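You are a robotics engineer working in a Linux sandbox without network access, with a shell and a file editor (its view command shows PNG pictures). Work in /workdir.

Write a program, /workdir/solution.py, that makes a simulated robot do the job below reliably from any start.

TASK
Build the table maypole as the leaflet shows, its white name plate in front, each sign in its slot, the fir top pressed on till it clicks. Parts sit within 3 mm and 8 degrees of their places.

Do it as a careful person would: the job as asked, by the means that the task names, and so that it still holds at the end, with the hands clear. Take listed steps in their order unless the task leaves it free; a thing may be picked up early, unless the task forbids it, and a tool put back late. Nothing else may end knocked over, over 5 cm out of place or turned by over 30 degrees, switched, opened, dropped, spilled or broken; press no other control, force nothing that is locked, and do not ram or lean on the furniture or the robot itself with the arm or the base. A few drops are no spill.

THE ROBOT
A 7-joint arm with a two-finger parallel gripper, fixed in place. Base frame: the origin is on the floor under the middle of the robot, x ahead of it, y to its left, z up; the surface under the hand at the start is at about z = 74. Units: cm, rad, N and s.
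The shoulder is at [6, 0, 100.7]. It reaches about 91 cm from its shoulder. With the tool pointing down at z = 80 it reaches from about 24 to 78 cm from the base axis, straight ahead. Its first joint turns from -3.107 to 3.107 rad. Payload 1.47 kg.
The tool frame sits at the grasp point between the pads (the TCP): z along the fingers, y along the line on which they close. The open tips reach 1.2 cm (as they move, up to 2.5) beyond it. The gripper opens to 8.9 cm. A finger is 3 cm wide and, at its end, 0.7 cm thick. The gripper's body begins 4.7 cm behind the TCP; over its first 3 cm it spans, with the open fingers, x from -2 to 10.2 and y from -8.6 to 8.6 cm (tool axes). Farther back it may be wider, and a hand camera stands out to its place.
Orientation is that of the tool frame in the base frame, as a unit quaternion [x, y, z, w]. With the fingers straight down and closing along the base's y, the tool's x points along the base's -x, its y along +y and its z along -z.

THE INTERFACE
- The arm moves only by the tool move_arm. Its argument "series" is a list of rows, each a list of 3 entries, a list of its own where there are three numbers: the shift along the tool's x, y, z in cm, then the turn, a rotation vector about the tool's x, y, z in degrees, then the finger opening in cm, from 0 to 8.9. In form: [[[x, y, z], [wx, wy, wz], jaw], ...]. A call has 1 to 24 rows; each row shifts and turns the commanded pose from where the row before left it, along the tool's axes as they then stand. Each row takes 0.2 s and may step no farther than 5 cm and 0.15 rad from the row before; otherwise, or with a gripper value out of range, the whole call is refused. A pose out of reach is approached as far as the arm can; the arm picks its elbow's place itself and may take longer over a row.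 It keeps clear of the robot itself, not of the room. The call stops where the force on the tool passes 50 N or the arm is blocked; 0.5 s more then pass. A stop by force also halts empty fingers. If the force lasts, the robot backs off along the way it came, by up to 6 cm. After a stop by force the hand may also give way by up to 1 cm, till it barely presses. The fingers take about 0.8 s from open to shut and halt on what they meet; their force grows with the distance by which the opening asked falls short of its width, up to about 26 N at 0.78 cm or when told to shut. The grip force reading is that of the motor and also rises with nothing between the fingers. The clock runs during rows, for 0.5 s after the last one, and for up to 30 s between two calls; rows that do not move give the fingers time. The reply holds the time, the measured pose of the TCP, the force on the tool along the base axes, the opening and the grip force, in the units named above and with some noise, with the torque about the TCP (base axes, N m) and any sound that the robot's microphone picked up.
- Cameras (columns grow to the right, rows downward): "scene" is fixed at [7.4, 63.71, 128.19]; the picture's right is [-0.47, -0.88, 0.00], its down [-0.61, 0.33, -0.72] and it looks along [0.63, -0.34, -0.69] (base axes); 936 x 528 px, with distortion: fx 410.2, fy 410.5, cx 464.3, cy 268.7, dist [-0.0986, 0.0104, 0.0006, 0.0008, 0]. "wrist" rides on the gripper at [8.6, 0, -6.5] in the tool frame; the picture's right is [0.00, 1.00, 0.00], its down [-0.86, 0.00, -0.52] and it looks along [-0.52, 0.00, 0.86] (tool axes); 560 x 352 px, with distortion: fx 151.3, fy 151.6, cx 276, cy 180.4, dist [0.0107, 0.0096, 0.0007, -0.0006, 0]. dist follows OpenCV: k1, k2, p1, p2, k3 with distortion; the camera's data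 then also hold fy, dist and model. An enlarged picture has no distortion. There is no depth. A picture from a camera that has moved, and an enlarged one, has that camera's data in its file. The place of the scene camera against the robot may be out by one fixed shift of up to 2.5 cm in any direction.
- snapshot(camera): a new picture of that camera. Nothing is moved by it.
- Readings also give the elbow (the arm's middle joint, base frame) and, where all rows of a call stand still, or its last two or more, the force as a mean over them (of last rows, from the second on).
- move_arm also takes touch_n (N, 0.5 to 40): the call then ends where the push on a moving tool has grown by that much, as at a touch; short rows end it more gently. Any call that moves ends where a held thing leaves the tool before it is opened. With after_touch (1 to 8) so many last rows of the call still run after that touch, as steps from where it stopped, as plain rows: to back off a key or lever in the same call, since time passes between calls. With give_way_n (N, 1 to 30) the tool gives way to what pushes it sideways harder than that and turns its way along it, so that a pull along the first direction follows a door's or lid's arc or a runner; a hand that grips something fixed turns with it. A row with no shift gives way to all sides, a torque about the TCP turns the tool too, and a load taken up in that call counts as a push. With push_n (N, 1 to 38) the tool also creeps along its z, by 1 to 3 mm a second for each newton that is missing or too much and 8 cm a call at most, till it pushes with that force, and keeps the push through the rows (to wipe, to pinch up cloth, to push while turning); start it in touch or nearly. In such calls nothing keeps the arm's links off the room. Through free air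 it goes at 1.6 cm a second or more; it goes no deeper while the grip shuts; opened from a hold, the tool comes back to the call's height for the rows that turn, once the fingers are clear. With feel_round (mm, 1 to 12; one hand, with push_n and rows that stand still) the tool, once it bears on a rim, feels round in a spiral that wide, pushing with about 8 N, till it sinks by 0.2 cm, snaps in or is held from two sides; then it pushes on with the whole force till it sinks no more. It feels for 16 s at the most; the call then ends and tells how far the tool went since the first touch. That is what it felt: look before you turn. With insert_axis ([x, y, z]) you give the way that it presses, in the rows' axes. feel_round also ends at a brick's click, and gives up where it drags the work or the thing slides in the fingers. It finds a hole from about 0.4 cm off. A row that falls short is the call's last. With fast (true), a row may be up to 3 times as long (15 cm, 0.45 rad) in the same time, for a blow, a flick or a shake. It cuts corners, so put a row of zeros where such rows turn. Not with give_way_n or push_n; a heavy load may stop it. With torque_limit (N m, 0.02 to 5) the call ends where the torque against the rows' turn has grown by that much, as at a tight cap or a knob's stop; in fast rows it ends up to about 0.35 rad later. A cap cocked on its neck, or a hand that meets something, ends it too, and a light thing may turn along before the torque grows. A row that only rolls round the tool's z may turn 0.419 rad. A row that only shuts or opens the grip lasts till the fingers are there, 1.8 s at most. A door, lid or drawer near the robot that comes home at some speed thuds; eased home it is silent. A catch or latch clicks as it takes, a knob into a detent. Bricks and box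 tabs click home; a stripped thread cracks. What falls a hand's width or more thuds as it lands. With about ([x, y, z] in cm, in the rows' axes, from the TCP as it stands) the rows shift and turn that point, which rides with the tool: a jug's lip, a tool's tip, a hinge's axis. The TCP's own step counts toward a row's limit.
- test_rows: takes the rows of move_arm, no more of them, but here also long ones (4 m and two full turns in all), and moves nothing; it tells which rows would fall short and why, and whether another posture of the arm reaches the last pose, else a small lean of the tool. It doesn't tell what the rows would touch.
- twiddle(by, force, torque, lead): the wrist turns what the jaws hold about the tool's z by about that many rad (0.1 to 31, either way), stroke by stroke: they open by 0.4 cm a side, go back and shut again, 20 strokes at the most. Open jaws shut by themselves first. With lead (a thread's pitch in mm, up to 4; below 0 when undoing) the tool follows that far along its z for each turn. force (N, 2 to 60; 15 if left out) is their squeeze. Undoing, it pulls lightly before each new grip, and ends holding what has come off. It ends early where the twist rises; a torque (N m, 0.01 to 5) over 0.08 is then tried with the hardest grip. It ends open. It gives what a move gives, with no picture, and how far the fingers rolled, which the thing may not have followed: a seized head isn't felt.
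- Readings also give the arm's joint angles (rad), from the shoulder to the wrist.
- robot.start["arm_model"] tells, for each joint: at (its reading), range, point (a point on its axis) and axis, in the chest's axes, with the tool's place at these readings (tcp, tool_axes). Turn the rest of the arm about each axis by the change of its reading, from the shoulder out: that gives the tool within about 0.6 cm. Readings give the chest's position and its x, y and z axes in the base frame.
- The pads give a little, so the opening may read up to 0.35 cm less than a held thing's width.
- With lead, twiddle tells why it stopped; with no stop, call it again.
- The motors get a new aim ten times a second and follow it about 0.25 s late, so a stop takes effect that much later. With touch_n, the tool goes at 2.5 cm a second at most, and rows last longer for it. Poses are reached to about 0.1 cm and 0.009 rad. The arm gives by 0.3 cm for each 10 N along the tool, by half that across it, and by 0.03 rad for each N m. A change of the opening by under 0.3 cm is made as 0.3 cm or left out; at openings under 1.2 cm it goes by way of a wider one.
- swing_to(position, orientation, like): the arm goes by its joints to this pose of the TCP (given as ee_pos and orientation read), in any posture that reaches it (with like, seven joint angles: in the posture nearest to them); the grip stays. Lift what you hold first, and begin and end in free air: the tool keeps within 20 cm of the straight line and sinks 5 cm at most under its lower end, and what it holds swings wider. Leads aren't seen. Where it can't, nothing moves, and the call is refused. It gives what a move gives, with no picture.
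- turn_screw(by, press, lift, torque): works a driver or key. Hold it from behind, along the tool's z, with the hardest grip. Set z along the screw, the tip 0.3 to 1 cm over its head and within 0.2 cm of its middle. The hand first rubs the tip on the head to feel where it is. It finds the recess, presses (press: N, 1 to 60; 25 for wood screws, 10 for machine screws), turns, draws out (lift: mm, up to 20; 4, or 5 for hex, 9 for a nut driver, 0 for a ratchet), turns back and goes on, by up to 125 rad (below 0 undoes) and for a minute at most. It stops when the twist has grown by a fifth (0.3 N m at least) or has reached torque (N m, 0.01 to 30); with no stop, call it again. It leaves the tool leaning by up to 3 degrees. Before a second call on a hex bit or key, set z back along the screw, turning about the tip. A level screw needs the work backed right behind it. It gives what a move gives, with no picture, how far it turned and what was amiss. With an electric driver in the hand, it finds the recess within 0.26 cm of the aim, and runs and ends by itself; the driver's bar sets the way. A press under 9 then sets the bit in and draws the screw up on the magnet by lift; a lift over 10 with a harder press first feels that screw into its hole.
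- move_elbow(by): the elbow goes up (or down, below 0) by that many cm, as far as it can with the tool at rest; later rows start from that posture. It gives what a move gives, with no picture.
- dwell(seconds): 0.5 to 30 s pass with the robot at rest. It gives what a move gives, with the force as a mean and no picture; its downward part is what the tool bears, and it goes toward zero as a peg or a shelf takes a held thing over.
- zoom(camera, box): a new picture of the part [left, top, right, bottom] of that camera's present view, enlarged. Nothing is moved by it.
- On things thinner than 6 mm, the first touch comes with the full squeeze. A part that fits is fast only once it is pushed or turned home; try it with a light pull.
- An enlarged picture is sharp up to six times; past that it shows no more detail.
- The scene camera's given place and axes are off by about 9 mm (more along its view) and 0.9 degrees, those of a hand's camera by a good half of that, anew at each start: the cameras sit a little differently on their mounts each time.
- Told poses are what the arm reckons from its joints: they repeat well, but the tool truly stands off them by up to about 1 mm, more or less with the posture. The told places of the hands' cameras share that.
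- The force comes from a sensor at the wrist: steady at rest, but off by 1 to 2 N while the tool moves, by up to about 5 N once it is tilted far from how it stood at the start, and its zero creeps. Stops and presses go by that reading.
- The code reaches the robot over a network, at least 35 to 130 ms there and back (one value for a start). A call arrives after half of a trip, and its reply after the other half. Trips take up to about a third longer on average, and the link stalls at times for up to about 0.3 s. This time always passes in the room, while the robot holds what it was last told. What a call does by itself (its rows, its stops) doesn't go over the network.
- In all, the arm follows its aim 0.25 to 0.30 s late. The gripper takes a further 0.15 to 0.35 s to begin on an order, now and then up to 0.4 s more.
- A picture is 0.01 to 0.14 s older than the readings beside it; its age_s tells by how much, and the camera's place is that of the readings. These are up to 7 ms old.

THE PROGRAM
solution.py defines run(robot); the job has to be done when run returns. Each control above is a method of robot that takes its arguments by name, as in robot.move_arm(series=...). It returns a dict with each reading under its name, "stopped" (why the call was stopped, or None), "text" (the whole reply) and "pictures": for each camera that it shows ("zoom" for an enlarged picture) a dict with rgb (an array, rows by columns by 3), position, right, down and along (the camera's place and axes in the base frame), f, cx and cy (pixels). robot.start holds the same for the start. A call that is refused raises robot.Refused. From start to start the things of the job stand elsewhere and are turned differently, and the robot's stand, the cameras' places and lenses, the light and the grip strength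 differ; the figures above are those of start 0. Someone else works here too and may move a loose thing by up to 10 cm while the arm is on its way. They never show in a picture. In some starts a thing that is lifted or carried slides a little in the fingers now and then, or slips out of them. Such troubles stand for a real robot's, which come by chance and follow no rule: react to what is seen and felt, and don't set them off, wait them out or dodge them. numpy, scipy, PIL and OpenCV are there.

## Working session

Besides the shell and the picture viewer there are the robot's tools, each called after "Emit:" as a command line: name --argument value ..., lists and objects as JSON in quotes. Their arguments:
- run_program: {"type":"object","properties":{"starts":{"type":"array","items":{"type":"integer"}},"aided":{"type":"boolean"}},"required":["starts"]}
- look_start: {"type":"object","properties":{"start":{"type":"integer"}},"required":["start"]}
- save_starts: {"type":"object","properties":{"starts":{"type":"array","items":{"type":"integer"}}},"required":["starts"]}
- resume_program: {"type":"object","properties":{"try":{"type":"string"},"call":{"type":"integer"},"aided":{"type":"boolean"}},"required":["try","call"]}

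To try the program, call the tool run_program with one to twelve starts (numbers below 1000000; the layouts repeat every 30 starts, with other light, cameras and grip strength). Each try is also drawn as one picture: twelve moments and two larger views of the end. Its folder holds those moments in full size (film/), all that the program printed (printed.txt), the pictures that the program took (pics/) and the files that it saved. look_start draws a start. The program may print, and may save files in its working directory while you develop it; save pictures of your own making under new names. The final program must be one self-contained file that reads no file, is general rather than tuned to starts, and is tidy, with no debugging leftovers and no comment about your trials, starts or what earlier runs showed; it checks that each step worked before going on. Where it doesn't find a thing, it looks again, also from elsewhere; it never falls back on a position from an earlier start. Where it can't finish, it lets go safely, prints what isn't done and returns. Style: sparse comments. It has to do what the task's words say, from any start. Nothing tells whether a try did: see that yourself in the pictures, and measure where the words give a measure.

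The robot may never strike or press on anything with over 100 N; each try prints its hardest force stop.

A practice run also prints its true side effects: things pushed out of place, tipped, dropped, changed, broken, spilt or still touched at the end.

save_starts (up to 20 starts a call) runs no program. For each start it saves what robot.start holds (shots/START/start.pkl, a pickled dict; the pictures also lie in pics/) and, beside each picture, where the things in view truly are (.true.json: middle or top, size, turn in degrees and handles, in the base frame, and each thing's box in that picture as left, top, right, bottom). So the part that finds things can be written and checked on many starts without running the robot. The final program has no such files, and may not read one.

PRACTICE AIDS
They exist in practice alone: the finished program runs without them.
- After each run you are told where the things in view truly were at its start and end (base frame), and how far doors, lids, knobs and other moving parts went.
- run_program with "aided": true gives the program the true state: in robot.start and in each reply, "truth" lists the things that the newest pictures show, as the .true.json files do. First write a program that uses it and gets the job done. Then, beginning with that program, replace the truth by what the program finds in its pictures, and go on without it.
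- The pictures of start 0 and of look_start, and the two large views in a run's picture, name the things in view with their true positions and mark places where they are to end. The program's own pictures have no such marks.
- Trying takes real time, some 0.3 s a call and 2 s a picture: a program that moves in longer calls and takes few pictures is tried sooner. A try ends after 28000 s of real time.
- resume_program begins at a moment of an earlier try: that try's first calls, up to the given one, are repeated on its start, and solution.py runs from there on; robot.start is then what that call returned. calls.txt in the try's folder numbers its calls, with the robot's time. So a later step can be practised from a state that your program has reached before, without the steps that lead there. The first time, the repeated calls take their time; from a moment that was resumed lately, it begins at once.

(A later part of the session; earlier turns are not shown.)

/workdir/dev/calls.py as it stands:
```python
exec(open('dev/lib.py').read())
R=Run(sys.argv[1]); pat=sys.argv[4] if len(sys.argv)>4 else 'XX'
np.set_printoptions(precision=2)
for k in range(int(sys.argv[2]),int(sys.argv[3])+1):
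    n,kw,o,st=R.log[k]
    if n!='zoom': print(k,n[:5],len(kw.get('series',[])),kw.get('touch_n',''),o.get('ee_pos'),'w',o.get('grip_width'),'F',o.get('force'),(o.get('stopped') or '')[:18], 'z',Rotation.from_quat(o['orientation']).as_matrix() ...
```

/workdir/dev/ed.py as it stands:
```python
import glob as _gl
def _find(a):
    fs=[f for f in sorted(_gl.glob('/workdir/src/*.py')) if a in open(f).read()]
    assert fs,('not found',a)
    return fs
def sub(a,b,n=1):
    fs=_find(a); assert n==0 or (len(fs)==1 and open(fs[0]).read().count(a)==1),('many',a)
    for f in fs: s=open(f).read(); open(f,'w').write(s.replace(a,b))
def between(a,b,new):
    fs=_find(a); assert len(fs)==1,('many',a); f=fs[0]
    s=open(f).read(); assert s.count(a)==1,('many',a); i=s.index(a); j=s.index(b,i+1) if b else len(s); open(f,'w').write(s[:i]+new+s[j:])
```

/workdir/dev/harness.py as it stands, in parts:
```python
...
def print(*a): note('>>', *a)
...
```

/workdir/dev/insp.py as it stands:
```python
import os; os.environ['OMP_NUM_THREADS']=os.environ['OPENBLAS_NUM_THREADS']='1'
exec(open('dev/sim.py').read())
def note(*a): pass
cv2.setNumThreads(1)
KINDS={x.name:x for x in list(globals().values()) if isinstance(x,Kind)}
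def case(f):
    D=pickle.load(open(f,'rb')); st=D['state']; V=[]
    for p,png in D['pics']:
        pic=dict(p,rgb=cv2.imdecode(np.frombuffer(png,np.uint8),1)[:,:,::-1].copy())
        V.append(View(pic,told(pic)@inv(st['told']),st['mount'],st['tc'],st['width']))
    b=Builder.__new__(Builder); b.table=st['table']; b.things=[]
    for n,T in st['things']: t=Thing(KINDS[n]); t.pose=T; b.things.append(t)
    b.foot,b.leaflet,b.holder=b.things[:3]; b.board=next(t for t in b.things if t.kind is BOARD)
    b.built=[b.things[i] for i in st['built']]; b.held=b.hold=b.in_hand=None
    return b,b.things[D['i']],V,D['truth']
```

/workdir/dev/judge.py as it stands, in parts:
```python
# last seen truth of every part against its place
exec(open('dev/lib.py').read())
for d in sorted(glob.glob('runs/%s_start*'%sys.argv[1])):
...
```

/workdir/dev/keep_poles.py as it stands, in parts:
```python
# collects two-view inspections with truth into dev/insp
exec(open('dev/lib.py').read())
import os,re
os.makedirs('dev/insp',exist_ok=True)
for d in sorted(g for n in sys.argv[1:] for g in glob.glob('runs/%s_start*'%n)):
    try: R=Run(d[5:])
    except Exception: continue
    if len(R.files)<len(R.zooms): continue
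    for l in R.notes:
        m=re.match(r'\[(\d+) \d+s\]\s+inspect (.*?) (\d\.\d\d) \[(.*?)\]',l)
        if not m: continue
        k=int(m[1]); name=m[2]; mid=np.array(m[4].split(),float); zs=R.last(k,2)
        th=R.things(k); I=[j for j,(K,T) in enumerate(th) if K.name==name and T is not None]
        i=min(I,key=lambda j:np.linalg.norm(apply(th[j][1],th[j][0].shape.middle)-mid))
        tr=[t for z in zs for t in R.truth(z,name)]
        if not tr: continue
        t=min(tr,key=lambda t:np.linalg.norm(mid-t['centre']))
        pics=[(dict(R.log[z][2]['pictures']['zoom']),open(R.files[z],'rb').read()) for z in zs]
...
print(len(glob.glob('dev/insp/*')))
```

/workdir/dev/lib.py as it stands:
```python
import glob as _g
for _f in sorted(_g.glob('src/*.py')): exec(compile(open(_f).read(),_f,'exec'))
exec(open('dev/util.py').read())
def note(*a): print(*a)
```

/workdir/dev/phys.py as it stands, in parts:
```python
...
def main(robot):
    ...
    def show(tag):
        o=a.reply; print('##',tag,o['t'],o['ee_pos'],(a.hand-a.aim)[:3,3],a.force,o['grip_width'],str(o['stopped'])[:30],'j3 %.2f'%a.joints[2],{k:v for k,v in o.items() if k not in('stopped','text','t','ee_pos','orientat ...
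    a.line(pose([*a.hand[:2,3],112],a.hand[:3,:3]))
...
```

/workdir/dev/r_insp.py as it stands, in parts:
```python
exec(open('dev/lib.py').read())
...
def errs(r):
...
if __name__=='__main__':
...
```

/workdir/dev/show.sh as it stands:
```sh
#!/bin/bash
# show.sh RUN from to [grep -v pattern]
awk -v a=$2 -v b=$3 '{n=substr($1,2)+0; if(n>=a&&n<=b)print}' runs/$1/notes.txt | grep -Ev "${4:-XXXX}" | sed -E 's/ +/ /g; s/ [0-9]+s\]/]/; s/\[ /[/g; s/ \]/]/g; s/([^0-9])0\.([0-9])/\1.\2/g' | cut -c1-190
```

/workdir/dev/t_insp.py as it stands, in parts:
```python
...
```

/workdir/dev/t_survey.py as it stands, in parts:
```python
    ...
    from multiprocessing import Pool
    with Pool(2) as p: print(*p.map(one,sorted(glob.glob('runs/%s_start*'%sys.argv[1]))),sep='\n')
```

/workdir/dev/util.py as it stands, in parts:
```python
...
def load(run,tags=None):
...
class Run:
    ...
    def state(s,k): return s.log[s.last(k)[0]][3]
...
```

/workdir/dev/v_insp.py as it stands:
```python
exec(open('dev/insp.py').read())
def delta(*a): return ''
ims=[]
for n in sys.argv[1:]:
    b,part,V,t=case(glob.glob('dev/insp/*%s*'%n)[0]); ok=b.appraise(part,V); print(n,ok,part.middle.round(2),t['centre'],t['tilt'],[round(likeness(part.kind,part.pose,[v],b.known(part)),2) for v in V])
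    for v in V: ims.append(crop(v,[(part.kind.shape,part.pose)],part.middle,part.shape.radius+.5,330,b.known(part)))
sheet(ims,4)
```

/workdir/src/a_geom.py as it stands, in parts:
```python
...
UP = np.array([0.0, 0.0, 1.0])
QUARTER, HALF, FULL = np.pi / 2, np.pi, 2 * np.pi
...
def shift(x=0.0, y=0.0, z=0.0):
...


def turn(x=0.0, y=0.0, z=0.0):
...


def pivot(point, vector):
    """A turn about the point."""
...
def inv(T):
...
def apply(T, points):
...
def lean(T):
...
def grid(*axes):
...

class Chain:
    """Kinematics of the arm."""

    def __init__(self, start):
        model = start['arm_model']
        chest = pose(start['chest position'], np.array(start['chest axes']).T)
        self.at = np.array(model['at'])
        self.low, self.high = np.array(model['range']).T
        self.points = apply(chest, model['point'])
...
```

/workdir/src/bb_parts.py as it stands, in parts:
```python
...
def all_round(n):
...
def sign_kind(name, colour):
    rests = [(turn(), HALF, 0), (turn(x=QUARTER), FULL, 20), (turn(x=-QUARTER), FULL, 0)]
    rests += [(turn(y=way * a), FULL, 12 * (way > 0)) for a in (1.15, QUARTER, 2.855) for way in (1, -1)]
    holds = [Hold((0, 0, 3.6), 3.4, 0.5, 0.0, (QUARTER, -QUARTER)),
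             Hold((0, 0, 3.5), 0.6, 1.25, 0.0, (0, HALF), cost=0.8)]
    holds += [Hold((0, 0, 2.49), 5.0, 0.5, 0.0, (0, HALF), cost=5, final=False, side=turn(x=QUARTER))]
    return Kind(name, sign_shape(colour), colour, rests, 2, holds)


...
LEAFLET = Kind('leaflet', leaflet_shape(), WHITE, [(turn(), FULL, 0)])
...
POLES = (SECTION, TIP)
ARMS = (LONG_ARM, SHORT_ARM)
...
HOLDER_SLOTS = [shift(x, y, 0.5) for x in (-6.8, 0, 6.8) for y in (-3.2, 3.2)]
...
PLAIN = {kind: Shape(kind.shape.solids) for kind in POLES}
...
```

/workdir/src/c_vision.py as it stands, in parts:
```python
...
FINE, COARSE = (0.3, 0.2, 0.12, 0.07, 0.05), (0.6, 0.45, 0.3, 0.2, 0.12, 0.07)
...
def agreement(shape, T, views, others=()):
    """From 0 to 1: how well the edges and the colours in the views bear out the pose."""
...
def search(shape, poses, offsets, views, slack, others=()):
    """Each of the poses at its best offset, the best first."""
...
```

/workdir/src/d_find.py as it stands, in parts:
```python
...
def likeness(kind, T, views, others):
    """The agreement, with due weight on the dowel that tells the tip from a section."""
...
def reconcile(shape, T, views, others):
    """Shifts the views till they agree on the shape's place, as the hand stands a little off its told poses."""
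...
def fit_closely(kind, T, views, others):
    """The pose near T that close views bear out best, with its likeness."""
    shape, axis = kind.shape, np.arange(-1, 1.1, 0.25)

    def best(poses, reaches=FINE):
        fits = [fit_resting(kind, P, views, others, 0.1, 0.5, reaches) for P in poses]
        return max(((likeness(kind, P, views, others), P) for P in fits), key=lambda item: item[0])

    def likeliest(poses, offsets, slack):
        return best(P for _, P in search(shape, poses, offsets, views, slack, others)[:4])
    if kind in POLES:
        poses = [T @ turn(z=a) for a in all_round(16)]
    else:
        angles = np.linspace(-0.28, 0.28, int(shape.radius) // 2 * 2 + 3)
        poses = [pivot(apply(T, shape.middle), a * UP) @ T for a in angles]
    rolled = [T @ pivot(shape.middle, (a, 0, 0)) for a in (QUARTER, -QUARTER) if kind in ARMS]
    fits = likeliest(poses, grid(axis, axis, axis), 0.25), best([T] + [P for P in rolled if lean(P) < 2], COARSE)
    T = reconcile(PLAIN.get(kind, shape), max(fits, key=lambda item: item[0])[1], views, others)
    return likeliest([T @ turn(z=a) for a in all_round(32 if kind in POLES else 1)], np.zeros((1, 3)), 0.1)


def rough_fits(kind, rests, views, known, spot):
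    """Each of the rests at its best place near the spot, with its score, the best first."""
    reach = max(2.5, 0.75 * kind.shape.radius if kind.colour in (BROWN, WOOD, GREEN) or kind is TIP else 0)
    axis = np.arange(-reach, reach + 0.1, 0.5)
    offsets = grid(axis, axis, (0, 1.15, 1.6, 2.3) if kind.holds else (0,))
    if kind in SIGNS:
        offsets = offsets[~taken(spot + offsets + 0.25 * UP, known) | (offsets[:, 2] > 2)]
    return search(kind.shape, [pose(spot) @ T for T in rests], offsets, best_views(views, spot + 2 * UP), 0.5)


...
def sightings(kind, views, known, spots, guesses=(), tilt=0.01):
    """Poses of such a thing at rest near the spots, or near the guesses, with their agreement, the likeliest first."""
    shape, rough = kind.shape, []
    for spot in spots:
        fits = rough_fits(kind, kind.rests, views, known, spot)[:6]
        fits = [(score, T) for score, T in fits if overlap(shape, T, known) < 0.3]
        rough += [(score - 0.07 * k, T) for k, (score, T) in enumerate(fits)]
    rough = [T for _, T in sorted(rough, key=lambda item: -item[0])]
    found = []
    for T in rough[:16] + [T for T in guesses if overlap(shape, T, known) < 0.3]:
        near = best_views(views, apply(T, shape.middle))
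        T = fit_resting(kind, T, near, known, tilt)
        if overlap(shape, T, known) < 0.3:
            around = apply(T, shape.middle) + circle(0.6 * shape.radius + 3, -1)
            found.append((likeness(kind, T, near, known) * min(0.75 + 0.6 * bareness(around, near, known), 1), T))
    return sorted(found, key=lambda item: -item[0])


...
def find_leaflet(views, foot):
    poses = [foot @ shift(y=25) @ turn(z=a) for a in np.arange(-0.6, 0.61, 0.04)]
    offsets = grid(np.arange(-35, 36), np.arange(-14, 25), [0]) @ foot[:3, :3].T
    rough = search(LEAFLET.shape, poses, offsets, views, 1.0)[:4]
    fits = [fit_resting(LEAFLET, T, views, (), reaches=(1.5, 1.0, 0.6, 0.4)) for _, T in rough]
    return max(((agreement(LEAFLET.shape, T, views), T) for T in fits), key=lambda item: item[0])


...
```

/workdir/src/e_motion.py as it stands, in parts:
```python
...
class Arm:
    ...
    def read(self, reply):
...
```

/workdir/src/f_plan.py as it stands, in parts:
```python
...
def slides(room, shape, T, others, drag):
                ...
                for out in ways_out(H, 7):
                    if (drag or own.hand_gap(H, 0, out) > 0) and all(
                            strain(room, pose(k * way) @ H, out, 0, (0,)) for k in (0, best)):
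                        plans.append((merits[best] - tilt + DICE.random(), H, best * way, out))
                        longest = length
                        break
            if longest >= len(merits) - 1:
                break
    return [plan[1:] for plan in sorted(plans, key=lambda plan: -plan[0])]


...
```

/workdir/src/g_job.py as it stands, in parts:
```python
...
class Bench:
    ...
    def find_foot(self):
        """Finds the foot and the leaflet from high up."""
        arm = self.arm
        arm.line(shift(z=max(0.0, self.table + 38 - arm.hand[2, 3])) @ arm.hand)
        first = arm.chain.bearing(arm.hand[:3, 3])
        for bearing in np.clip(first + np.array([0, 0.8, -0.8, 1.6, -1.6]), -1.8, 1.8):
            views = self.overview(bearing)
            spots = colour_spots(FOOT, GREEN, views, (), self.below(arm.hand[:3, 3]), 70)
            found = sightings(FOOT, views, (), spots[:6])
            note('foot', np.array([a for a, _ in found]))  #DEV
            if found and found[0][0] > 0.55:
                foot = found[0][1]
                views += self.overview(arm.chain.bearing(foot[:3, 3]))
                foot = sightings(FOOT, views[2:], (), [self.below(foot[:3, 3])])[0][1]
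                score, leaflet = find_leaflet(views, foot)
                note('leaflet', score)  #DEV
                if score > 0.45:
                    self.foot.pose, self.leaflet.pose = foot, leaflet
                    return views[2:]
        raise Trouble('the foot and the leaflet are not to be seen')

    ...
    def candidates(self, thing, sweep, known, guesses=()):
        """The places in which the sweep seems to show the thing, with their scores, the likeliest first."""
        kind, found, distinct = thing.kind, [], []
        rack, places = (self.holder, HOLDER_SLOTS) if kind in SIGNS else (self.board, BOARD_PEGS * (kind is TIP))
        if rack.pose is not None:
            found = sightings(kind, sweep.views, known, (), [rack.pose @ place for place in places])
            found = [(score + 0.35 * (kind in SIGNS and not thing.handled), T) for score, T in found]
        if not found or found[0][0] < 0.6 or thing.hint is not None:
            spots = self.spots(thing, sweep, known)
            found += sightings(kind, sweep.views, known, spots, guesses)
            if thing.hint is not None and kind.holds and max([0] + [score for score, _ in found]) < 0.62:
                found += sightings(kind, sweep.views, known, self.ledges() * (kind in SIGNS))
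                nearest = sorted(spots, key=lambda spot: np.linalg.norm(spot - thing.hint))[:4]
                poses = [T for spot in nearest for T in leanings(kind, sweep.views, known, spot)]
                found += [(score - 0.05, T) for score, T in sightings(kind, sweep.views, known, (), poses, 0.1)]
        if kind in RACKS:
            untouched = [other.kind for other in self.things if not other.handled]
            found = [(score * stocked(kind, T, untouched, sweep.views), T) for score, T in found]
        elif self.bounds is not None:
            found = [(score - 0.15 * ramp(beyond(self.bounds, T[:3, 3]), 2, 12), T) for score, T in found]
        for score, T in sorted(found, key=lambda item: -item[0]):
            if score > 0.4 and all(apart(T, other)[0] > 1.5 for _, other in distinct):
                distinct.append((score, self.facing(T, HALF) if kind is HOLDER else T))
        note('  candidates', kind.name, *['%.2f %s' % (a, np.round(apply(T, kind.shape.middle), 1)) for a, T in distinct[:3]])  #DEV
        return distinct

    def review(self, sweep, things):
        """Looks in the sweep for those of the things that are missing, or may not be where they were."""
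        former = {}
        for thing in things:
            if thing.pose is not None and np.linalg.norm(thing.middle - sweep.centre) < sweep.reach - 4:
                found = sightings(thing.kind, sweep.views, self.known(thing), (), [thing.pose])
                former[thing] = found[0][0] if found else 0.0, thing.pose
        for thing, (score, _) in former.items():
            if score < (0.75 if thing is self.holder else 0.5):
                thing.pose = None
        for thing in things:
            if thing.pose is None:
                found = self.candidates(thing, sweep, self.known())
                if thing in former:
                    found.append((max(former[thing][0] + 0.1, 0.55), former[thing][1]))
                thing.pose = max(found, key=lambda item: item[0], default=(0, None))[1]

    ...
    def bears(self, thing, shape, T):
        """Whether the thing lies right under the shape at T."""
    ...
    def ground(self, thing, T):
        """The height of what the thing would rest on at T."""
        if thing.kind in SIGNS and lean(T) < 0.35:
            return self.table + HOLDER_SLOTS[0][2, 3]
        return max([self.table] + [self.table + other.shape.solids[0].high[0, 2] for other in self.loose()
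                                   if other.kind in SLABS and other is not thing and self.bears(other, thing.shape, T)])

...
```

```bash
cd /workdir && dev/show.sh 034_start58 1180 1275 "candid" | cut -c1-175; python3 dev/calls.py 034_start58 1240 1248 | cut -c1-170
```

```text
[1186] inspect small wreath .71 [52.05 12.92 75.63] lean 134 yaw 56.0 err [-.05 .02 .03] yaw -16.0 tilt 137 .66 free (-.01 .01 .09|2.4 .5 -.1)
[1186] RELAY [66.58 16.43 75.07] .45000000000000007 1.1 [0. 0. 6.]
[1191] take small wreath .52 [52.05 12.92 75.63] lean 134 yaw 56.0 err [-.05 .02 .03] yaw -16.0 tilt 137 (.02 .05 .00|.0 -.0 .7)
[1195] take small wreath .51 [52.07 12.97 75.63] lean 134 yaw 56.7 err [-.13 -.03 .03] yaw -17.0 tilt 137 (.01 .00 -.00|.0 .0 -.5)
[1199] !! move_arm stopped in row 8: the held thing left the tool; the commanded pose is now the measured one None [50.3, 10.23, 82.42] .0
[1200] >> Trying again: the small wreath is not in the fingers as it should be
[1216] inspect small wreath .71 [51.88 12.13 75.68] lean 140 yaw -44.2 err [-.02 .03 .08] yaw -44.0 tilt 140 .60 free (.00 .00 .00|.0 .0 .0)
[1216] RELAY [9.52 47.34 75.68] .8 1.1 [0. 0. 6.]
[1221] take small wreath .69 [51.88 12.13 75.68] lean 140 yaw -44.2 err [-.02 .03 .08] yaw -44.0 tilt 140 (-.07 -.01 -.00|-.0 .0 -.3)
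[1228] take small wreath .25 [51.81 12.12 75.68] lean 140 yaw -44.5 err [-.59 .12 .08] yaw -49.0 tilt 140 (-.00 -.00 -.00|.0 -.0 .0)
[1228] >> Trying again: the small wreath is no longer where it was
[1235] inspect small wreath .75 [52.37 12.04 75.65] lean 140 yaw -48.4 err [-.03 .04 .05] yaw -49.0 tilt 140 .61 free (.00 -.00 .00|.0 .0 .0)
[1235] RELAY [66.58 16.35 75.07] .45000000000000007 1.1 [0. 0. 6.]
[1239] take small wreath .71 [52.37 12.04 75.65] lean 140 yaw -48.4 err [-.03 .04 .05] yaw -49.0 tilt 140 (-.03 -.02 .00|.0 -.0 -.2)
[1241] take small wreath .29 [52.34 12.02 75.65] lean 140 yaw -48.5 err [-.26 .02 .05] yaw -51.0 tilt 140 (-.00 -.00 -.00|.0 -.0 .0)
[1243] !! move_arm stopped in row 1: the force on the tool passed its limit at 50 N (the readings are from after the stop); the commanded pose is now the measured one None [49
[1245] in hand small wreath .31 [53.36 13.53 79.53] lean 140 yaw -45.6 err [.16 1.33 -1.17] yaw -43.0 tilt 149 SLID [.21 .24 .21] (-1.47 -.01 1.39|.0 -3.4 .0)
[1248] !! move_arm stopped in row 1: the held thing left the tool; the commanded pose is now the measured one thud [55.99, 14.66, 92.5] .0
[1248] >> Trying again: the arm was stopped on its way
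[1263] inspect small wreath .66 [59.88 15.27 76.7] lean 91 yaw -173.4 err [-.02 .07 -0.] yaw -173.0 tilt 90 .28 free (-.00 -.00 -.00|.0 .0 .0)
[1263] RELAY [10.52 47.32 73.93] .0 1.8 [0. 0. 7.03]
[1267] take small wreath .64 [59.88 15.27 76.7] lean 91 yaw -173.4 err [-.02 .07 -0.] yaw -173.0 tilt 90 (-.07 .06 .00|.0 .0 .0)
[1274] take small wreath .43 [59.81 15.32 76.7] lean 91 yaw -173.4 err [.01 .22 -0.] yaw -174.0 tilt 90 (-.00 -.00 .00|-.0 .0 .0)
1240 move_ 6 6 [49.54, 12.13, 78.87] w 2.48 F [0.4, -0.2, -0.8]  z [ 0.8  -0.06 -0.6 ] q [ 0.29  0.18  0.08  2.59 -2.48  0.61 -2.18]
1242 move_ 1 6 [49.55, 12.12, 78.9] w 2.48 F [0.5, -0.2, -0.6]  z [ 0.8  -0.06 -0.6 ] q [ 0.29  0.18  0.08  2.59 -2.48  0.61 -2.18]
1243 move_ 1  [49.53, 12.12, 78.92] w 1.16 F [-0.5, -0.4, 0.6] stopped in row 1:  z [ 0.8  -0.06 -0.6 ] q [ 0.29  0.18  0.08  2.59 -2.48  0.61 -2.18]
1244 move_ 11 15 [49.64, 12.15, 83.98] w 1.16 F [0.6, -0.3, -0.7]  z [ 0.8  -0.06 -0.6 ] q [ 0.28  0.01  0.06  2.6  -2.36  0.48 -2.34]
1246 move_ 24  [55.56, 14.48, 91.77] w 1.16 F [0.2, -0.4, -1.0]  z [ 0.85 -0.   -0.53] q [ 0.26 -0.02  0.04  2.42 -2.31  0.36 -0.9 ]
1247 move_ 2  [55.96, 14.59, 92.5] w 1.12 F [0.1, -0.4, -0.8]  z [ 0.85 -0.   -0.52] q [ 0.26 -0.03  0.04  2.41 -2.31  0.36 -0.78]
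1248 move_ 24  [55.99, 14.66, 92.5] w 0.0 F [0.1, -0.1, -0.7] stopped in row 1:  z [ 0.85  0.01 -0.52] q [ 0.26 -0.02  0.04  2.41 -2.32  0.35 -0.76]
```

```bash
cd /workdir && dev/show.sh 034_start32 860 1045 "candid|in hand" | cut -c1-165 | head -40;  dev/show.sh 034_start32 860 1045 | grep "in hand" | head -4
```

```text
[862] inspect black flower sign .53 [44.33 39.06 91.08] lean 8 yaw 133.5 err [.53 -.44 -.42] yaw -79.0 tilt 90 .40 free (.00 .00 -.00|.0 .0 .0)
[862] off seat [.3 -.01 -.03] 7.6 skew 1.3
[862] grip 1.16 .6 3.0 tilt 0 yaw -.0 [0. 0. 6.]
[865] take black flower sign .59 [44.33 39.06 91.08] lean 8 yaw 133.5 err [.53 -.44 -.42] yaw -79.0 tilt 90 (-.11 .03 -.00|.0 -.0 .4)
[872] take black flower sign .49 [44.22 39.1 91.08] lean 8 yaw 133.9 err [.42 -.4 -.42] yaw -79.0 tilt 90 (-.02 -.01 -.00|.0 -.0 .7)
[887] mate (-.22 .00 -.01|-.1 .1 .2) .85 [-0. 4. -0.] [0. -3. 1.]
[897] peck [-.05 -.08 -.64] -.33 [.9 .3 -.2]
[898] tab .99 1.0
[904] peck [-0. -.13 -.64] -.34 [.9 .6 -.1]
[905] tab .99 1.0
[913] peck [-.06 -.02 -.65] -.26 [.9 .4 .1]
[914] tab .99 1.0
[922] peck [0. -.05 -.62] -.25 [1. .3 .2]
[923] tab .98 .99
[932] peck [-.02 -.1 -.67] -.34 [1. .6 -.2]
[933] tab .98 .99
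[940] peck [-.04 -.05 -.59] -.28 [.8 .5 -.2]
[941] tab .98 1.0
[953] peck [-.01 -.1 -.65] -.3 [.6 0. 0.]
[954] tab .98 .99
[964] peck [-.05 -.04 -.54] -.21 [1.1 .6 .3]
[965] tab .98 .99
[977] peck [.01 -.02 -.66] -.33 [1.4 .5 .2]
[978] tab .98 .99
[987] peck [-.02 -0. -.62] -.22 [.8 .8 -.2]
[988] tab .98 .99
[997] peck [.06 -0. -.68] -.34 [.9 .8 -.1]
[998] tab .98 .99
[1004] peck [.05 -.45 -.16] .2 [1. .4 -.1]
[1005] tab .97 1.0
[1012] peck [.04 -.47 -.15] .27 [1.2 .8 .1]
[1013] tab .98 1.0
[1019] peck [.05 -.54 -.13] .23 [.7 .6 -.4]
[1020] tab .98 1.0
[1027] peck [-.01 -.58 -.03] .32 [.7 .6 0.]
[1028] tab .97 1.0
[1034] peck [.03 -.61 .01] .39 [1.1 .5 -.2]
[1035] tab .97 1.0
[1036] >> Trying again: the black flower sign does not find its seat
[1043] !! move_arm stopped in row 13: the held thing left the tool; the commanded pose is now the measured one thud [20.89, 51.27, 90.08] .0
[881] in hand black flower sign .41 [44.22 39. 95.01] lean 8 yaw 135.1 err [.42 -.4 -.49] yaw 43.0 tilt 90 [.41 .28] (.01 -.01 .05|-.1 .0 -.4)
[889] in hand black flower sign .46 [44.23 39.19 95.16] lean 0 yaw -44.8 err [-.37 .29 -.54] yaw -47.0 tilt 98 [.46 .42] (.00 .01 .01|-.1 -.0 -.4)
[907] in hand black flower sign .48 [44.17 39.12 92.6] lean 0 yaw -45.1 err [-.33 .32 -.6] yaw -48.0 tilt 98 [.48 .44] (.00 .01 .01|-.0 -.0 -.2)
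[925] in hand black flower sign .50 [44.09 39.38 92.69] lean 0 yaw -45.0 err [-.31 .28 -.51] yaw -48.0 tilt 98 [.5 .46] (.00 .00 .00|-.0 -.0 -.1)
```

```bash
cd /workdir && dev/show.sh 034_start32 812 861 | cut -c1-175; echo; dev/show.sh 034_start32 1180 1300 "candid|tab" | cut -c1-175 | head -24
```

```text
[814] inspect black flower sign .54 [53.27 23.24 78.37] lean 90 yaw -136.9 err [.37 -.66 .27] yaw -50.0 tilt 0 .53 free (-.03 -.02 -.05|-1.5 .7 .4)
[814] grip 5.95 .6 3.0 tilt 98 yaw -.0 [0. 0. 6.09]
[818] take black flower sign .68 [53.27 23.24 78.37] lean 90 yaw -136.9 err [.37 -.66 .27] yaw -50.0 tilt 0 (.11 .01 .00|.0 -.0 .6)
[825] take black flower sign .70 [53.37 23.26 78.37] lean 90 yaw 89.9 err [.47 -.64 .27] yaw -50.0 tilt 0 (.00 .01 -.00|.0 -.0 .3)
[834] in hand black flower sign .50 [53.3 23.32 83.6] lean 90 yaw -60.7 err [.5 -.68 .5] yaw -50.0 tilt 0 SLID [.47 .5] (.04 -.00 -.27|-.0 -.0 .0)
[840] mate (.10 .02 -.01|-.0 .0 -.7) .57 [0. 7. 0.] [-0. -7. 0.]
[843] in hand black flower sign .42 [44.28 39. 95.22] lean 0 yaw 134.3 err [.48 -.5 -.68] yaw 65.0 tilt 90 [.42 .38] (.00 -.00 -.00|-.0 -.0 .0)
[853] peck [.02 .05 -.66] -.32 [.4 2.7 .1]
[854] tab .08 .19
[855] down [.04 .04 -.04] [.3 2.7 -.1]

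[1184] peck [.08 -.02 -.65] -.3 [-.2 2.8 -.8]
[1186] down [.06 .01 -.08] [0. 2.8 -.4]
[1193] inspect black flower sign .54 [43.59 39.7 90.54] lean 7 yaw 130.2 err [.49 -.6 -.86] yaw -46.0 tilt 69 .40 free (.00 .00 -.00|.0 .0 .0)
[1193] off seat [-.85 -.37 -.58] 7.0 skew 4.6
[1193] grip 1.59 .6 3.0 tilt 0 yaw .0 [0. 0. 6.02]
[1196] take black flower sign .40 [43.59 39.7 90.54] lean 7 yaw 130.2 err [.49 -.6 -.86] yaw -46.0 tilt 69 (-.08 .05 -.00|.0 -.0 -.1)
[1196] >> Trying again: the black flower sign is no longer where it was
[1200] inspect black flower sign .53 [43.63 39.65 90.53] lean 9 yaw 131.0 err [.53 -.65 -.87] yaw -46.0 tilt 69 .40 free (.00 .00 -.00|.0 .0 .0)
[1200] off seat [-.6 -.37 -.58] 9.1 skew 3.8
[1200] grip 1.65 .6 3.0 tilt 0 yaw .0 [0. 0. 6.06]
[1203] take black flower sign .37 [43.63 39.65 90.53] lean 9 yaw 131.0 err [.53 -.65 -.87] yaw -46.0 tilt 69 (-.00 -.08 .00|.0 -.0 -.8)
[1203] >> Trying again: the black flower sign is no longer where it was
[1207] inspect black flower sign .51 [43.73 39.73 90.58] lean 7 yaw 132.6 err [.63 -.57 -.82] yaw -46.0 tilt 69 .39 free (.00 .00 -.00|.0 .0 .0)
[1207] off seat [-.61 -.14 -.54] 7.0 skew 2.2
[1207] grip 1.44 .6 3.0 tilt 0 yaw .0 [0. 0. 6.]
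[1210] take black flower sign .24 [43.73 39.73 90.58] lean 7 yaw 132.6 err [.63 -.57 -.82] yaw -46.0 tilt 69 (.16 .07 .00|.0 .0 .7)
[1210] >> Trying again: the black flower sign is no longer where it was
[1214] inspect black flower sign .51 [43.57 39.76 91.] lean 0 yaw 133.9 err [.47 -.54 -.4] yaw -46.0 tilt 69 .43 free (.00 -.07 .03|-5.0 -2.9 .3)
[1214] off seat [-.98 -.04 -.14] .0 skew .9
[1214] grip 1.04 .6 3.0 tilt 0 yaw .0 [0. 0. 6.]
[1217] take black flower sign .48 [43.57 39.76 91.] lean 0 yaw 133.9 err [.47 -.54 -.4] yaw -46.0 tilt 69 (-.08 .09 .00|.0 -.0 -.7)
[1224] take black flower sign .65 [43.49 39.85 91.] lean 0 yaw 133.1 err [.39 -.45 -.4] yaw -46.0 tilt 69 (-.01 -.00 .00|.0 -.0 .3)
[1232] in hand black flower sign .54 [43.48 39.92 96.05] lean 0 yaw 133.5 err [.38 -.38 -.45] yaw -47.0 tilt 68 [.54 .5] (-.00 .02 .00|-.0 .0 -.0)
[1238] mate (-.11 .04 -.00|.0 -.0 .2) .85 [-0. 3. -0.] [-0. -4. -0.]
```

```bash
cd /workdir && cat > dev/moved.py <<'E'
# things that moved while not in the hand
exec(open('dev/lib.py').read())
for d in sorted(glob.glob('runs/%s_start*'%sys.argv[1])):
    try: R=Run(d[5:])
    except Exception: continue
    last={}; done=set()
    for k,l in enumerate(R.log):
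        for t in l[2].get('truth') or []:
            n=t['name']
            if 'section' in n or n in done: continue
            if n in last and np.linalg.norm(np.subtract(t['centre'],last[n][1]['centre']))>.9:
                done.add(n); ee=next(x[2]['ee_pos'] for x in R.log[k::-1] if 'ee_pos' in x[2]); st=R.state(min(k+8,len(R.log)))
                gf=next(x[2]['grip_force'] for x in R.log[k::-1] if 'grip_force' in x[2])
                if np.linalg.norm(np.subtract(ee,t['centre']))>8 or gf<8: print(d[5:],n,last[n][0],k,last[n][1]['centre'],last[n][1]['yaw'],'->',t['centre'],t['yaw'],t['tilt'],'hand %.0f'%np.linalg.norm(np.subtract(ee,t['centre'])))
            last[n]=k,t
E
python3 dev/moved.py '0[1-3]?'; dev/show.sh 034_start32 790 812 | cut -c1-175
```

```text
017_start7 large wreath 548 549 [85.3, 33.1, 75.4] -14.0 -> [81.0, 24.4, 75.4] -14.0 0 hand 9
018_start8 long cross arm 98 99 [39.9, 54.1, 74.6] 63.0 -> [40.3, 59.6, 74.6] 65.0 0 hand 10
019_start19 long cross arm 102 103 [23.0, 34.4, 74.6] 144.0 -> [13.9, 37.8, 74.6] 145.0 0 hand 10
021_start24 black flower sign 579 580 [52.6, 13.7, 77.0] -43.0 -> [45.6, 20.2, 75.8] -50.0 66 hand 13
021_start26 small wreath 736 737 [54.1, 40.8, 75.4] -32.0 -> [57.8, 46.8, 75.4] -31.0 0 hand 8
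022_start1 short cross arm 1173 1174 [13.8, 53.9, 74.6] -8.0 -> [11.9, 56.8, 74.6] -10.0 0 hand 9
022_start11 short cross arm 997 998 [40.2, 53.5, 74.6] 42.0 -> [36.6, 49.4, 74.6] 43.0 0 hand 10
026_start11 yellow skep sign 241 242 [49.3, 9.8, 77.0] -28.0 -> [48.6, 10.8, 77.0] -25.0 0 hand 9
026_start11 green fir sign 241 242 [61.3, 3.5, 77.0] -28.0 -> [60.8, 4.9, 77.0] -26.0 0 hand 16
026_start11 red bell sign 241 242 [55.3, 6.6, 77.0] -28.0 -> [54.7, 7.9, 77.0] -25.0 0 hand 11
026_start11 sign holder 241 242 [56.8, 9.5, 74.8] -28.0 -> [56.2, 10.6, 74.8] -26.0 0 hand 9
026_start26 large wreath 733 734 [66.6, 17.8, 75.4] 25.0 -> [61.8, 9.8, 75.4] 27.0 0 hand 10
029_start60 long cross arm 131 132 [26.3, 59.0, 74.6] 107.0 -> [21.9, 66.6, 74.6] 107.0 0 hand 9
030_start62 long cross arm 99 100 [19.3, 44.9, 74.6] -24.0 -> [19.4, 54.6, 74.6] -21.0 0 hand 10
031_start35 little fir top 980 981 [63.5, 35.5, 76.8] -18.0 -> [58.4, 37.2, 76.9] -18.0 0 hand 10
031_start42 long cross arm 98 99 [8.2, 50.4, 74.6] -47.0 -> [0.8, 56.0, 74.6] -47.0 0 hand 10
032_start44 blue stein sign 297 298 [43.0, 25.4, 77.0] -18.0 -> [43.1, 25.4, 80.9] -18.0 0 hand 2
033_start56 small wreath 734 735 [54.1, 40.8, 75.4] -32.0 -> [62.3, 35.8, 75.4] -31.0 0 hand 10
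034_start32 long cross arm 102 103 [19.3, 44.9, 74.6] -24.0 -> [20.6, 52.3, 74.6] -22.0 0 hand 8
034_start36 little fir top 501 502 [58.2, 8.1, 76.8] -54.0 -> [57.4, 7.0, 76.9] -64.0 1 hand 34
034_start58 large wreath 283 284 [46.0, 44.8, 75.4] -159.0 -> [47.8, 47.2, 75.4] -159.0 0 hand 11
034_start58 small wreath 872 873 [51.6, 27.2, 75.4] -166.0 -> [49.1, 27.3, 75.6] -1.0 137 hand 32
034_start59 long cross arm 97 98 [15.3, 43.1, 74.6] 91.0 -> [8.7, 49.8, 74.6] 93.0 0 hand 10
[809] candidates black flower sign .50 [53.2 23.5 77.9] .42 [35.9 47.5 85.5]
```

```bash
cd /workdir && python3 dev/keep_poles.py 034 && cp -r src dev/src_034 && python3 dev/t_insp.py old '*sign_034' && python3 - <<'E'
exec(open('dev/ed.py').read())
sub("rests = [(turn(), HALF, 0), (turn(x=QUARTER), FULL, 20)","rests = [(turn(), HALF, 10), (turn(x=QUARTER), FULL, 20)")
sub('''        if thing.kind in SIGNS and lean(T) < 0.35:
            return self.table + HOLDER_SLOTS[0][2, 3]
''','''        if thing.kind in SIGNS and lean(T) < 0.35 and self.bears(self.holder, thing.shape, shift(z=1) @ T):
            return self.table + HOLDER_SLOTS[0][2, 3]
''')
between("    rolled = [T @ pivot","def rough_fits(",'''    rolled = [T @ pivot(shape.middle, (a, 0, 0)) for a in (QUARTER, -QUARTER) if kind in ARMS]
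    score, T = highest([likeliest(poses), best([T] + [P for P in rolled if lean(P) < 2], COARSE)])
    if kind in SIGNS:  # its outline is nearly round
        _, T = highest([(score + 0.05, T), likeliest([T @ pivot(3 * UP, (0, a, 0)) for a in all_round(24)])])
    T = reconcile(PLAIN.get(kind, shape), T, views, others)
    return likeliest([T @ turn(z=a) for a in all_round(32 if kind in POLES else 1)], [0], 0.1)


''')
sub('''    shape, axis = kind.shape, np.arange(-1, 1.1, 0.25)

    def best''','''    shape = kind.shape

    def best''')
sub('''    def likeliest(poses, offsets, slack):
        return best(P for _, P in search(shape, poses, offsets, views, slack, others)[:4])''','''    def likeliest(poses, axis=np.linspace(-1, 1, 9), slack=0.25):
        return best(P for _, P in search(shape, poses, grid(axis, axis, axis), views, slack, others)[:4])''')
sub("return max(((likeness(kind, P, views, others), P) for P in fits), key=lambda item: item[0])","return highest((likeness(kind, P, views, others), P) for P in fits)")
sub("return max(((agreement(LEAFLET.shape, T, views), T) for T in fits), key=lambda item: item[0])","return highest((agreement(LEAFLET.shape, T, views), T) for T in fits)")
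sub("thing.pose = max(found, key=lambda item: item[0], default=(0, None))[1]","thing.pose = highest(found)[1]")
sub("sorted(found, key=lambda item: -item[0])","ranked(found)",0)
sub("sorted(rough, key=lambda item: -item[0])","ranked(rough)",0)
sub("sorted(plans, key=lambda plan: -plan[0])","ranked(plans)",0)
sub("max([0] + [score for score, _ in found]) < 0.62","highest(found)[0] < 0.62")
sub("former[thing] = found[0][0] if found else 0.0, thing.pose","former[thing] = highest(found)[0], thing.pose")
sub("if not found or found[0][0] < 0.6 or thing.hint is not None:","if highest(found)[0] < 0.6 or thing.hint is not None:")
sub("if found and found[0][0] > 0.55:","if highest(found)[0] > 0.55:")
sub('''class Chain:''','''def ranked(items):
    """The items by the score that each begins with, the highest first."""
    return sorted(items, key=lambda item: -item[0])


def highest(items):
    return max(items, key=lambda item: item[0], default=(0.0, None))


class Chain:''')
E
python3 dev/t_insp.py new '*sign_034'; python3 dev/r_insp.py old new
```

```text
1552
black flower si old  35 no 0 sc [0.49 0.53 0.7 ] xy [0.09 0.8 ] z [0.03 0.61 0.81] yaw [ 0.2  1.1 29.6] tilt [66.2 88.6] 0.5s
black flower si new  35 no 0 sc [0.6  0.63 0.75] xy [0.08 0.17] z [0.02 0.14 0.24] yaw [0.2 0.9 2. ] tilt [0.5 3.1] 1.0s
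blue stein sign old  34 no 0 sc [0.67 0.8  0.88] xy [0.07 0.15] z [0.02 0.06 0.08] yaw [0.3 1.  1.8] tilt [0.7 1. ] 0.5s
blue stein sign new  34 no 0 sc [0.67 0.8  0.88] xy [0.07 0.15] z [0.02 0.06 0.08] yaw [0.3 1.  1.8] tilt [0.7 1. ] 0.9s
green fir sign  old  51 no 0 sc [0.47 0.54 0.86] xy [ 0.11 20.32] z [0.02 0.82 3.68] yaw [0.1 0.8 1.7] tilt [ 1.  89.3] 0.5s
green fir sign  new  51 no 2 sc [0.49 0.61 0.86] xy [ 0.09 20.24] z [0.02 0.11 3.69] yaw [0.1 0.8 1.7] tilt [ 0.  89.3] 0.9s
red bell sign   old  23 no 0 sc [0.72 0.73 0.85] xy [0.08 0.15] z [0.02 0.06 0.07] yaw [0.4 1.  1.8] tilt [0. 0.] 0.5s
red bell sign   new  23 no 0 sc [0.72 0.73 0.85] xy [0.08 0.15] z [0.02 0.06 0.07] yaw [0.4 1.  1.8] tilt [0. 0.] 1.0s
white heart sig old  41 no 0 sc [0.62 0.76 0.86] xy [0.07 0.13] z [0.02 0.08 0.23] yaw [0.3 1.4 1.6] tilt [0. 0.] 0.5s
white heart sig new  41 no 0 sc [0.62 0.76 0.86] xy [0.07 0.13] z [0.02 0.07 0.11] yaw [0.3 1.4 1.6] tilt [0. 0.] 1.0s
yellow skep sig old  29 no 0 sc [0.66 0.8  0.87] xy [0.09 0.18] z [0.02 0.09 0.27] yaw [0.4 1.1 2.3] tilt [0. 0.] 0.5s
yellow skep sig new  29 no 0 sc [0.66 0.8  0.87] xy [0.09 0.18] z [0.02 0.07 0.09] yaw [0.4 1.1 2.3] tilt [0. 0.] 1.1s
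```

```bash
cd /workdir && python3 - <<'E'
__name__='x'
exec(open('dev/r_insp.py').read())
R=pickle.load(open('dev/res_new.pkl','rb'))
for k,r in R.items():
    e=errs(r)
    if e[0]>.4 or not r['ok']: print(k,r['ok'],np.array(e),apply(inv(r['foot']),r['mid']).round(1),r['truth']['tilt'],round(r['score'],2))
E
dev/show.sh 034_start34 513 720 "take|in hand|mate" | cut -c1-150 | head -44
```

```text
blue-stein-sign_034_start30_1382.pkl True [0.55 0.06 1.95 0.  ] [-8.6  0.1 10.4] 0 0.64
green-fir-sign_034_start34_530.pkl False [19.61  2.76  0.   73.56] [-2.6 -0.8  4.7] 90 0.61
green-fir-sign_034_start34_536.pkl True [20.51  3.55  0.   86.54] [-3.4 -0.1  5.5] 90 0.5
green-fir-sign_034_start34_542.pkl True [20.17  3.06  0.   89.58] [-2.9  1.   5. ] 90 0.48
green-fir-sign_034_start34_547.pkl True [20.29  3.68  0.   89.28] [-3.2  0.2  5.6] 90 0.54
green-fir-sign_034_start34_552.pkl True [20.35  3.89  0.   87.75] [-3.2  0.2  5.8] 90 0.53
green-fir-sign_034_start34_575.pkl False [13.32  2.09  0.    0.02] [ 3.8 -0.6  4. ] 90 0.58
[513] INJECT drop green fir sign [15. -4. 15.] [(array([17. , -1.9, 1.9]), 90)]
[513] >> Trying again: the arm was stopped on its way
[524] candidates green fir sign .50 [31.6 43.5 78.7] .41 [31. 43.6 77.9]
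[530] inspect green fir sign .49 [31.67 44.98 78.43] lean 164 yaw 137.9 err [-13.23 15.88 2.53] yaw -118.0 tilt 90 .40 free (-.23 -.14 .03|5.6 -5.9 -3
[530] >> Trying again: the hand cannot get at the green fir sign
[536] inspect green fir sign .50 [31.52 44.64 79.44] lean 177 yaw 134.7 err [-13.38 15.54 3.54] yaw -118.0 tilt 90 .42 free (.00 .00 .00|.0 .0 .0)
[536] >> Trying again: the hand cannot get at the green fir sign
[542] inspect green fir sign .48 [32.62 45.09 78.94] lean 180 yaw 135.9 err [-12.28 15.99 3.04] yaw -118.0 tilt 90 .34 free (-.00 .00 .00|.0 .0 .0)
[542] >> Trying again: the hand cannot get at the green fir sign
[547] inspect green fir sign .54 [31.93 44.7 79.56] lean 179 yaw 132.3 err [-12.97 15.6 3.66] yaw -118.0 tilt 90 .36 free (.00 -.00 .00|.0 .0 .0)
[547] >> Trying again: the hand cannot get at the green fir sign
[552] inspect green fir sign .53 [31.81 44.69 79.78] lean 178 yaw 133.9 err [-13.09 15.59 3.88] yaw -118.0 tilt 90 .36 free (.00 .00 .00|.0 .0 .0)
[552] >> Trying again: the hand cannot get at the green fir sign
[558] NOT THERE green fir sign .40 [31.81 44.69 79.78] lean 178 yaw 133.9 err [-13.09 15.59 3.88] yaw -118.0 tilt 90
[568] candidates green fir sign .47 [36.3 39.3 78.] .46 [28. 44. 76.4]
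[575] inspect green fir sign .46 [36.21 40.76 76.71] lean 91 yaw 52.4 err [-8.69 11.66 .81] yaw -118.0 tilt 90 .35 free (-.00 .00 .00|.0 .0 .0)
[575] >> Trying again: the hand cannot get at the green fir sign
[582] NOT THERE green fir sign .41 [36.21 40.76 76.71] lean 91 yaw 52.4 err [-8.69 11.66 .81] yaw -118.0 tilt 90
[591] candidates black flower sign .84 [49.2 32. 77.]
[591] candidates green fir sign .69 [45.1 29.1 76.1] .51 [45.8 29.5 76.3] .48 [45.3 28.5 76.4]
[596] inspect green fir sign .85 [45.01 29.1 75.87] lean 90 yaw -117.3 err [.11 0. -.03] yaw -118.0 tilt 90 .85 free (.04 -.02 .03|1.0 2.2 .1)
[599] DRAG [44.09 28.96 78.59] [-8.91 -1.25 0.] [-0. 0. -1.] [0. 0. 7.]
[610] slid [-4.31 -.6 -.8]
[622] candidates green fir sign .81 [39.3 27.4 74.3] .63 [40.1 27.2 74.3] .51 [39.2 26.6 74.2]
[627] inspect green fir sign .83 [39.28 27.49 74.27] lean 90 yaw 27.5 err [.08 -.01 -.03] yaw -153.0 tilt 90 .83 free (-.00 .00 -.03|.2 .4 .0)
[627] RELAY [12. 43.13 74.28] 1.5707963267928662 5.0 [0. 0. 6.]
[644] !! move_arm stopped in row 9: the held thing left the tool; the commanded pose is now the measured one thud [14.29, 42.66, 81.87] 3.89
[644] >> Trying again: the arm was stopped on its way
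[655] candidates green fir sign .81 [15.3 46. 74.4] .52 [16.2 45.6 74.3] .49 [16.1 46.2 74.4]
[660] inspect green fir sign .87 [15.38 46. 74.27] lean 90 yaw 56.0 err [.08 -0. -.03] yaw -124.0 tilt 90 .87 free (.00 -.00 -.02|-.3 .6 .0)
[660] grip 7.06 3.4 4.8 tilt -45 yaw 90.0 [0. 0. 6.]
[682] TO HOLDER [-6.8 -3.2 .5]
[697] peck [.05 -.17 -.3] -.17 [.5 1. .5]
[707] peck [.1 -.15 -.77] -.2 [.2 1.1 .3]
[708] down [.09 -.15 -.02] [.1 .7 .1]
[715] inspect green fir sign .79 [43.21 29.74 76.97] lean 0 yaw -69.5 err [.11 .04 -.03] yaw 110.0 tilt 0 .78 free (-.04 .04 .14|.5 1.0 .1)
[715] grip 1.1 .6 3.0 tilt 0 yaw .0 [0. 0. 6.]
```

```bash
cd /workdir && python3 - <<'E'
import re,glob
import numpy as np
rows=[]
for f in sorted(glob.glob('runs/03[2-9]*/notes.txt')):
    mend=False
    for l in open(f):
        if 'STEP' in l: mend='MEND' in l
        if 'inspect' in l: ins=l
        if mend and 'NOT THERE' in l: print(f[5:16],l[:120])
        m=re.search(r'off seat \[(.*?)\] ([\d.]+)',l)
        if m and mend:
            v=np.array(m[1].split(),float); rows.append((np.hypot(*v[:2]),v[2],float(m[2]),float(re.search(r' (\d\.\d\d) \[',ins)[1]),f[5:16],re.sub(' +',' ',ins)[:135]))
print(len(rows)); A=np.array([r[:4] for r in rows]); print(np.percentile(A,[0,1,50,99,100],axis=0).round(2))
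for key in (lambda r:-r[0],lambda r:-r[1],lambda r:-r[2],lambda r:r[3]):
    for r in sorted(rows,key=key)[:3]: print(np.round(r[:4],2),*r[4:])
E
python3 dev/v_insp.py 034_start30_1382
```

```text
276
[[ 0.01 -0.32  0.    0.58]
 [ 0.01 -0.23  0.    0.63]
 [ 0.08  0.03  0.    0.87]
 [ 0.33  0.11  0.    0.92]
 [ 0.49  0.13  0.    0.93]]
[ 0.49 -0.05  0.    0.64] 034_start30 [1382 2179s] inspect blue stein sign 0.64 [35.01 48.34 84.46] lean 0 yaw -44.0 err [ 0.31 -0.46 -0.04] yaw -46.0 tilt 0 0.64 free (0.01
[ 0.41 -0.04  0.    0.91] 034_start30 [1675 2640s] inspect green fir sign 0.91 [47.24 35.95 84.48] lean 0 yaw -41.7 err [-0.06 -0.15 -0.02] yaw -43.0 tilt 0 0.91 free (0.01 
[ 0.35 -0.24  0.    0.63] 034_start30 [1694 2671s] inspect black flower sign 0.63 [44.3 39.53 90.98] lean 0 yaw -42.4 err [-0. 0.23 -0.22] yaw -45.0 tilt 0 0.62 free (-0.00 
[0.09 0.13 0.   0.88] 032_start46 [414 574s] inspect white heart sign 0.88 [40.88 42.63 84.56] lean 0 yaw -44.9 err [ 0.18 -0.07 0.06] yaw -45.0 tilt 0 0.89 free (0.00 0
[0.05 0.13 0.   0.74] 032_start46 [648 890s] inspect black flower sign 0.74 [40.85 42.77 91.25] lean 0 yaw -44.6 err [ 0.05 -0.03 0.05] yaw -45.0 tilt 0 0.75 free (0.00 
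[0.07 0.11 0.   0.89] 032_start38 [374 556s] inspect white heart sign 0.89 [49.17 21.53 84.55] lean 0 yaw -88.2 err [0.07 0.03 0.05] yaw -89.0 tilt 0 0.89 free (-0.00 -0
[0.08 0.08 0.   0.86] 032_start38 [370 552s] inspect yellow skep sign 0.86 [49.08 30.76 84.52] lean 0 yaw -88.9 err [0.08 0.06 0.02] yaw -89.0 tilt 0 0.86 free (-0.00 0.
[0.07 0.11 0.   0.89] 032_start38 [374 556s] inspect white heart sign 0.89 [49.17 21.53 84.55] lean 0 yaw -88.2 err [0.07 0.03 0.05] yaw -89.0 tilt 0 0.89 free (-0.00 -0
[0.1  0.1  0.   0.86] 032_start38 [380 565s] inspect blue stein sign 0.86 [49.03 35.13 84.55] lean 0 yaw -87.7 err [0.03 0.03 0.05] yaw -88.0 tilt 0 0.86 free (-0.00 0.0
[0.25 0.09 0.   0.58] 034_start30 [1661 2620s] inspect white heart sign 0.58 [44.27 39.12 84.61] lean 0 yaw -43.7 err [-0.03 -0.08 0.11] yaw 135.0 tilt 0 0.65 free (0.06
[ 0.16 -0.02  0.    0.61] 033_start51 [589 816s] inspect yellow skep sign 0.61 [37.85 45.57 84.45] lean 0 yaw -37.8 err [ 0.05 -0.03 -0.05] yaw -45.0 tilt 0 0.54 free (-0.01
[0.12 0.09 0.   0.62] 034_start30 [1407 2211s] inspect black flower sign 0.62 [44.31 39.19 91.3 ] lean 0 yaw -43.3 err [ 0.01 -0.11 0.1 ] yaw -45.0 tilt 0 0.63 free (0.0
034_start30_1382 True [35.01 48.34 84.46] [34.7, 48.8, 84.5] 0 [np.float64(0.9), np.float64(0.34)]
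```

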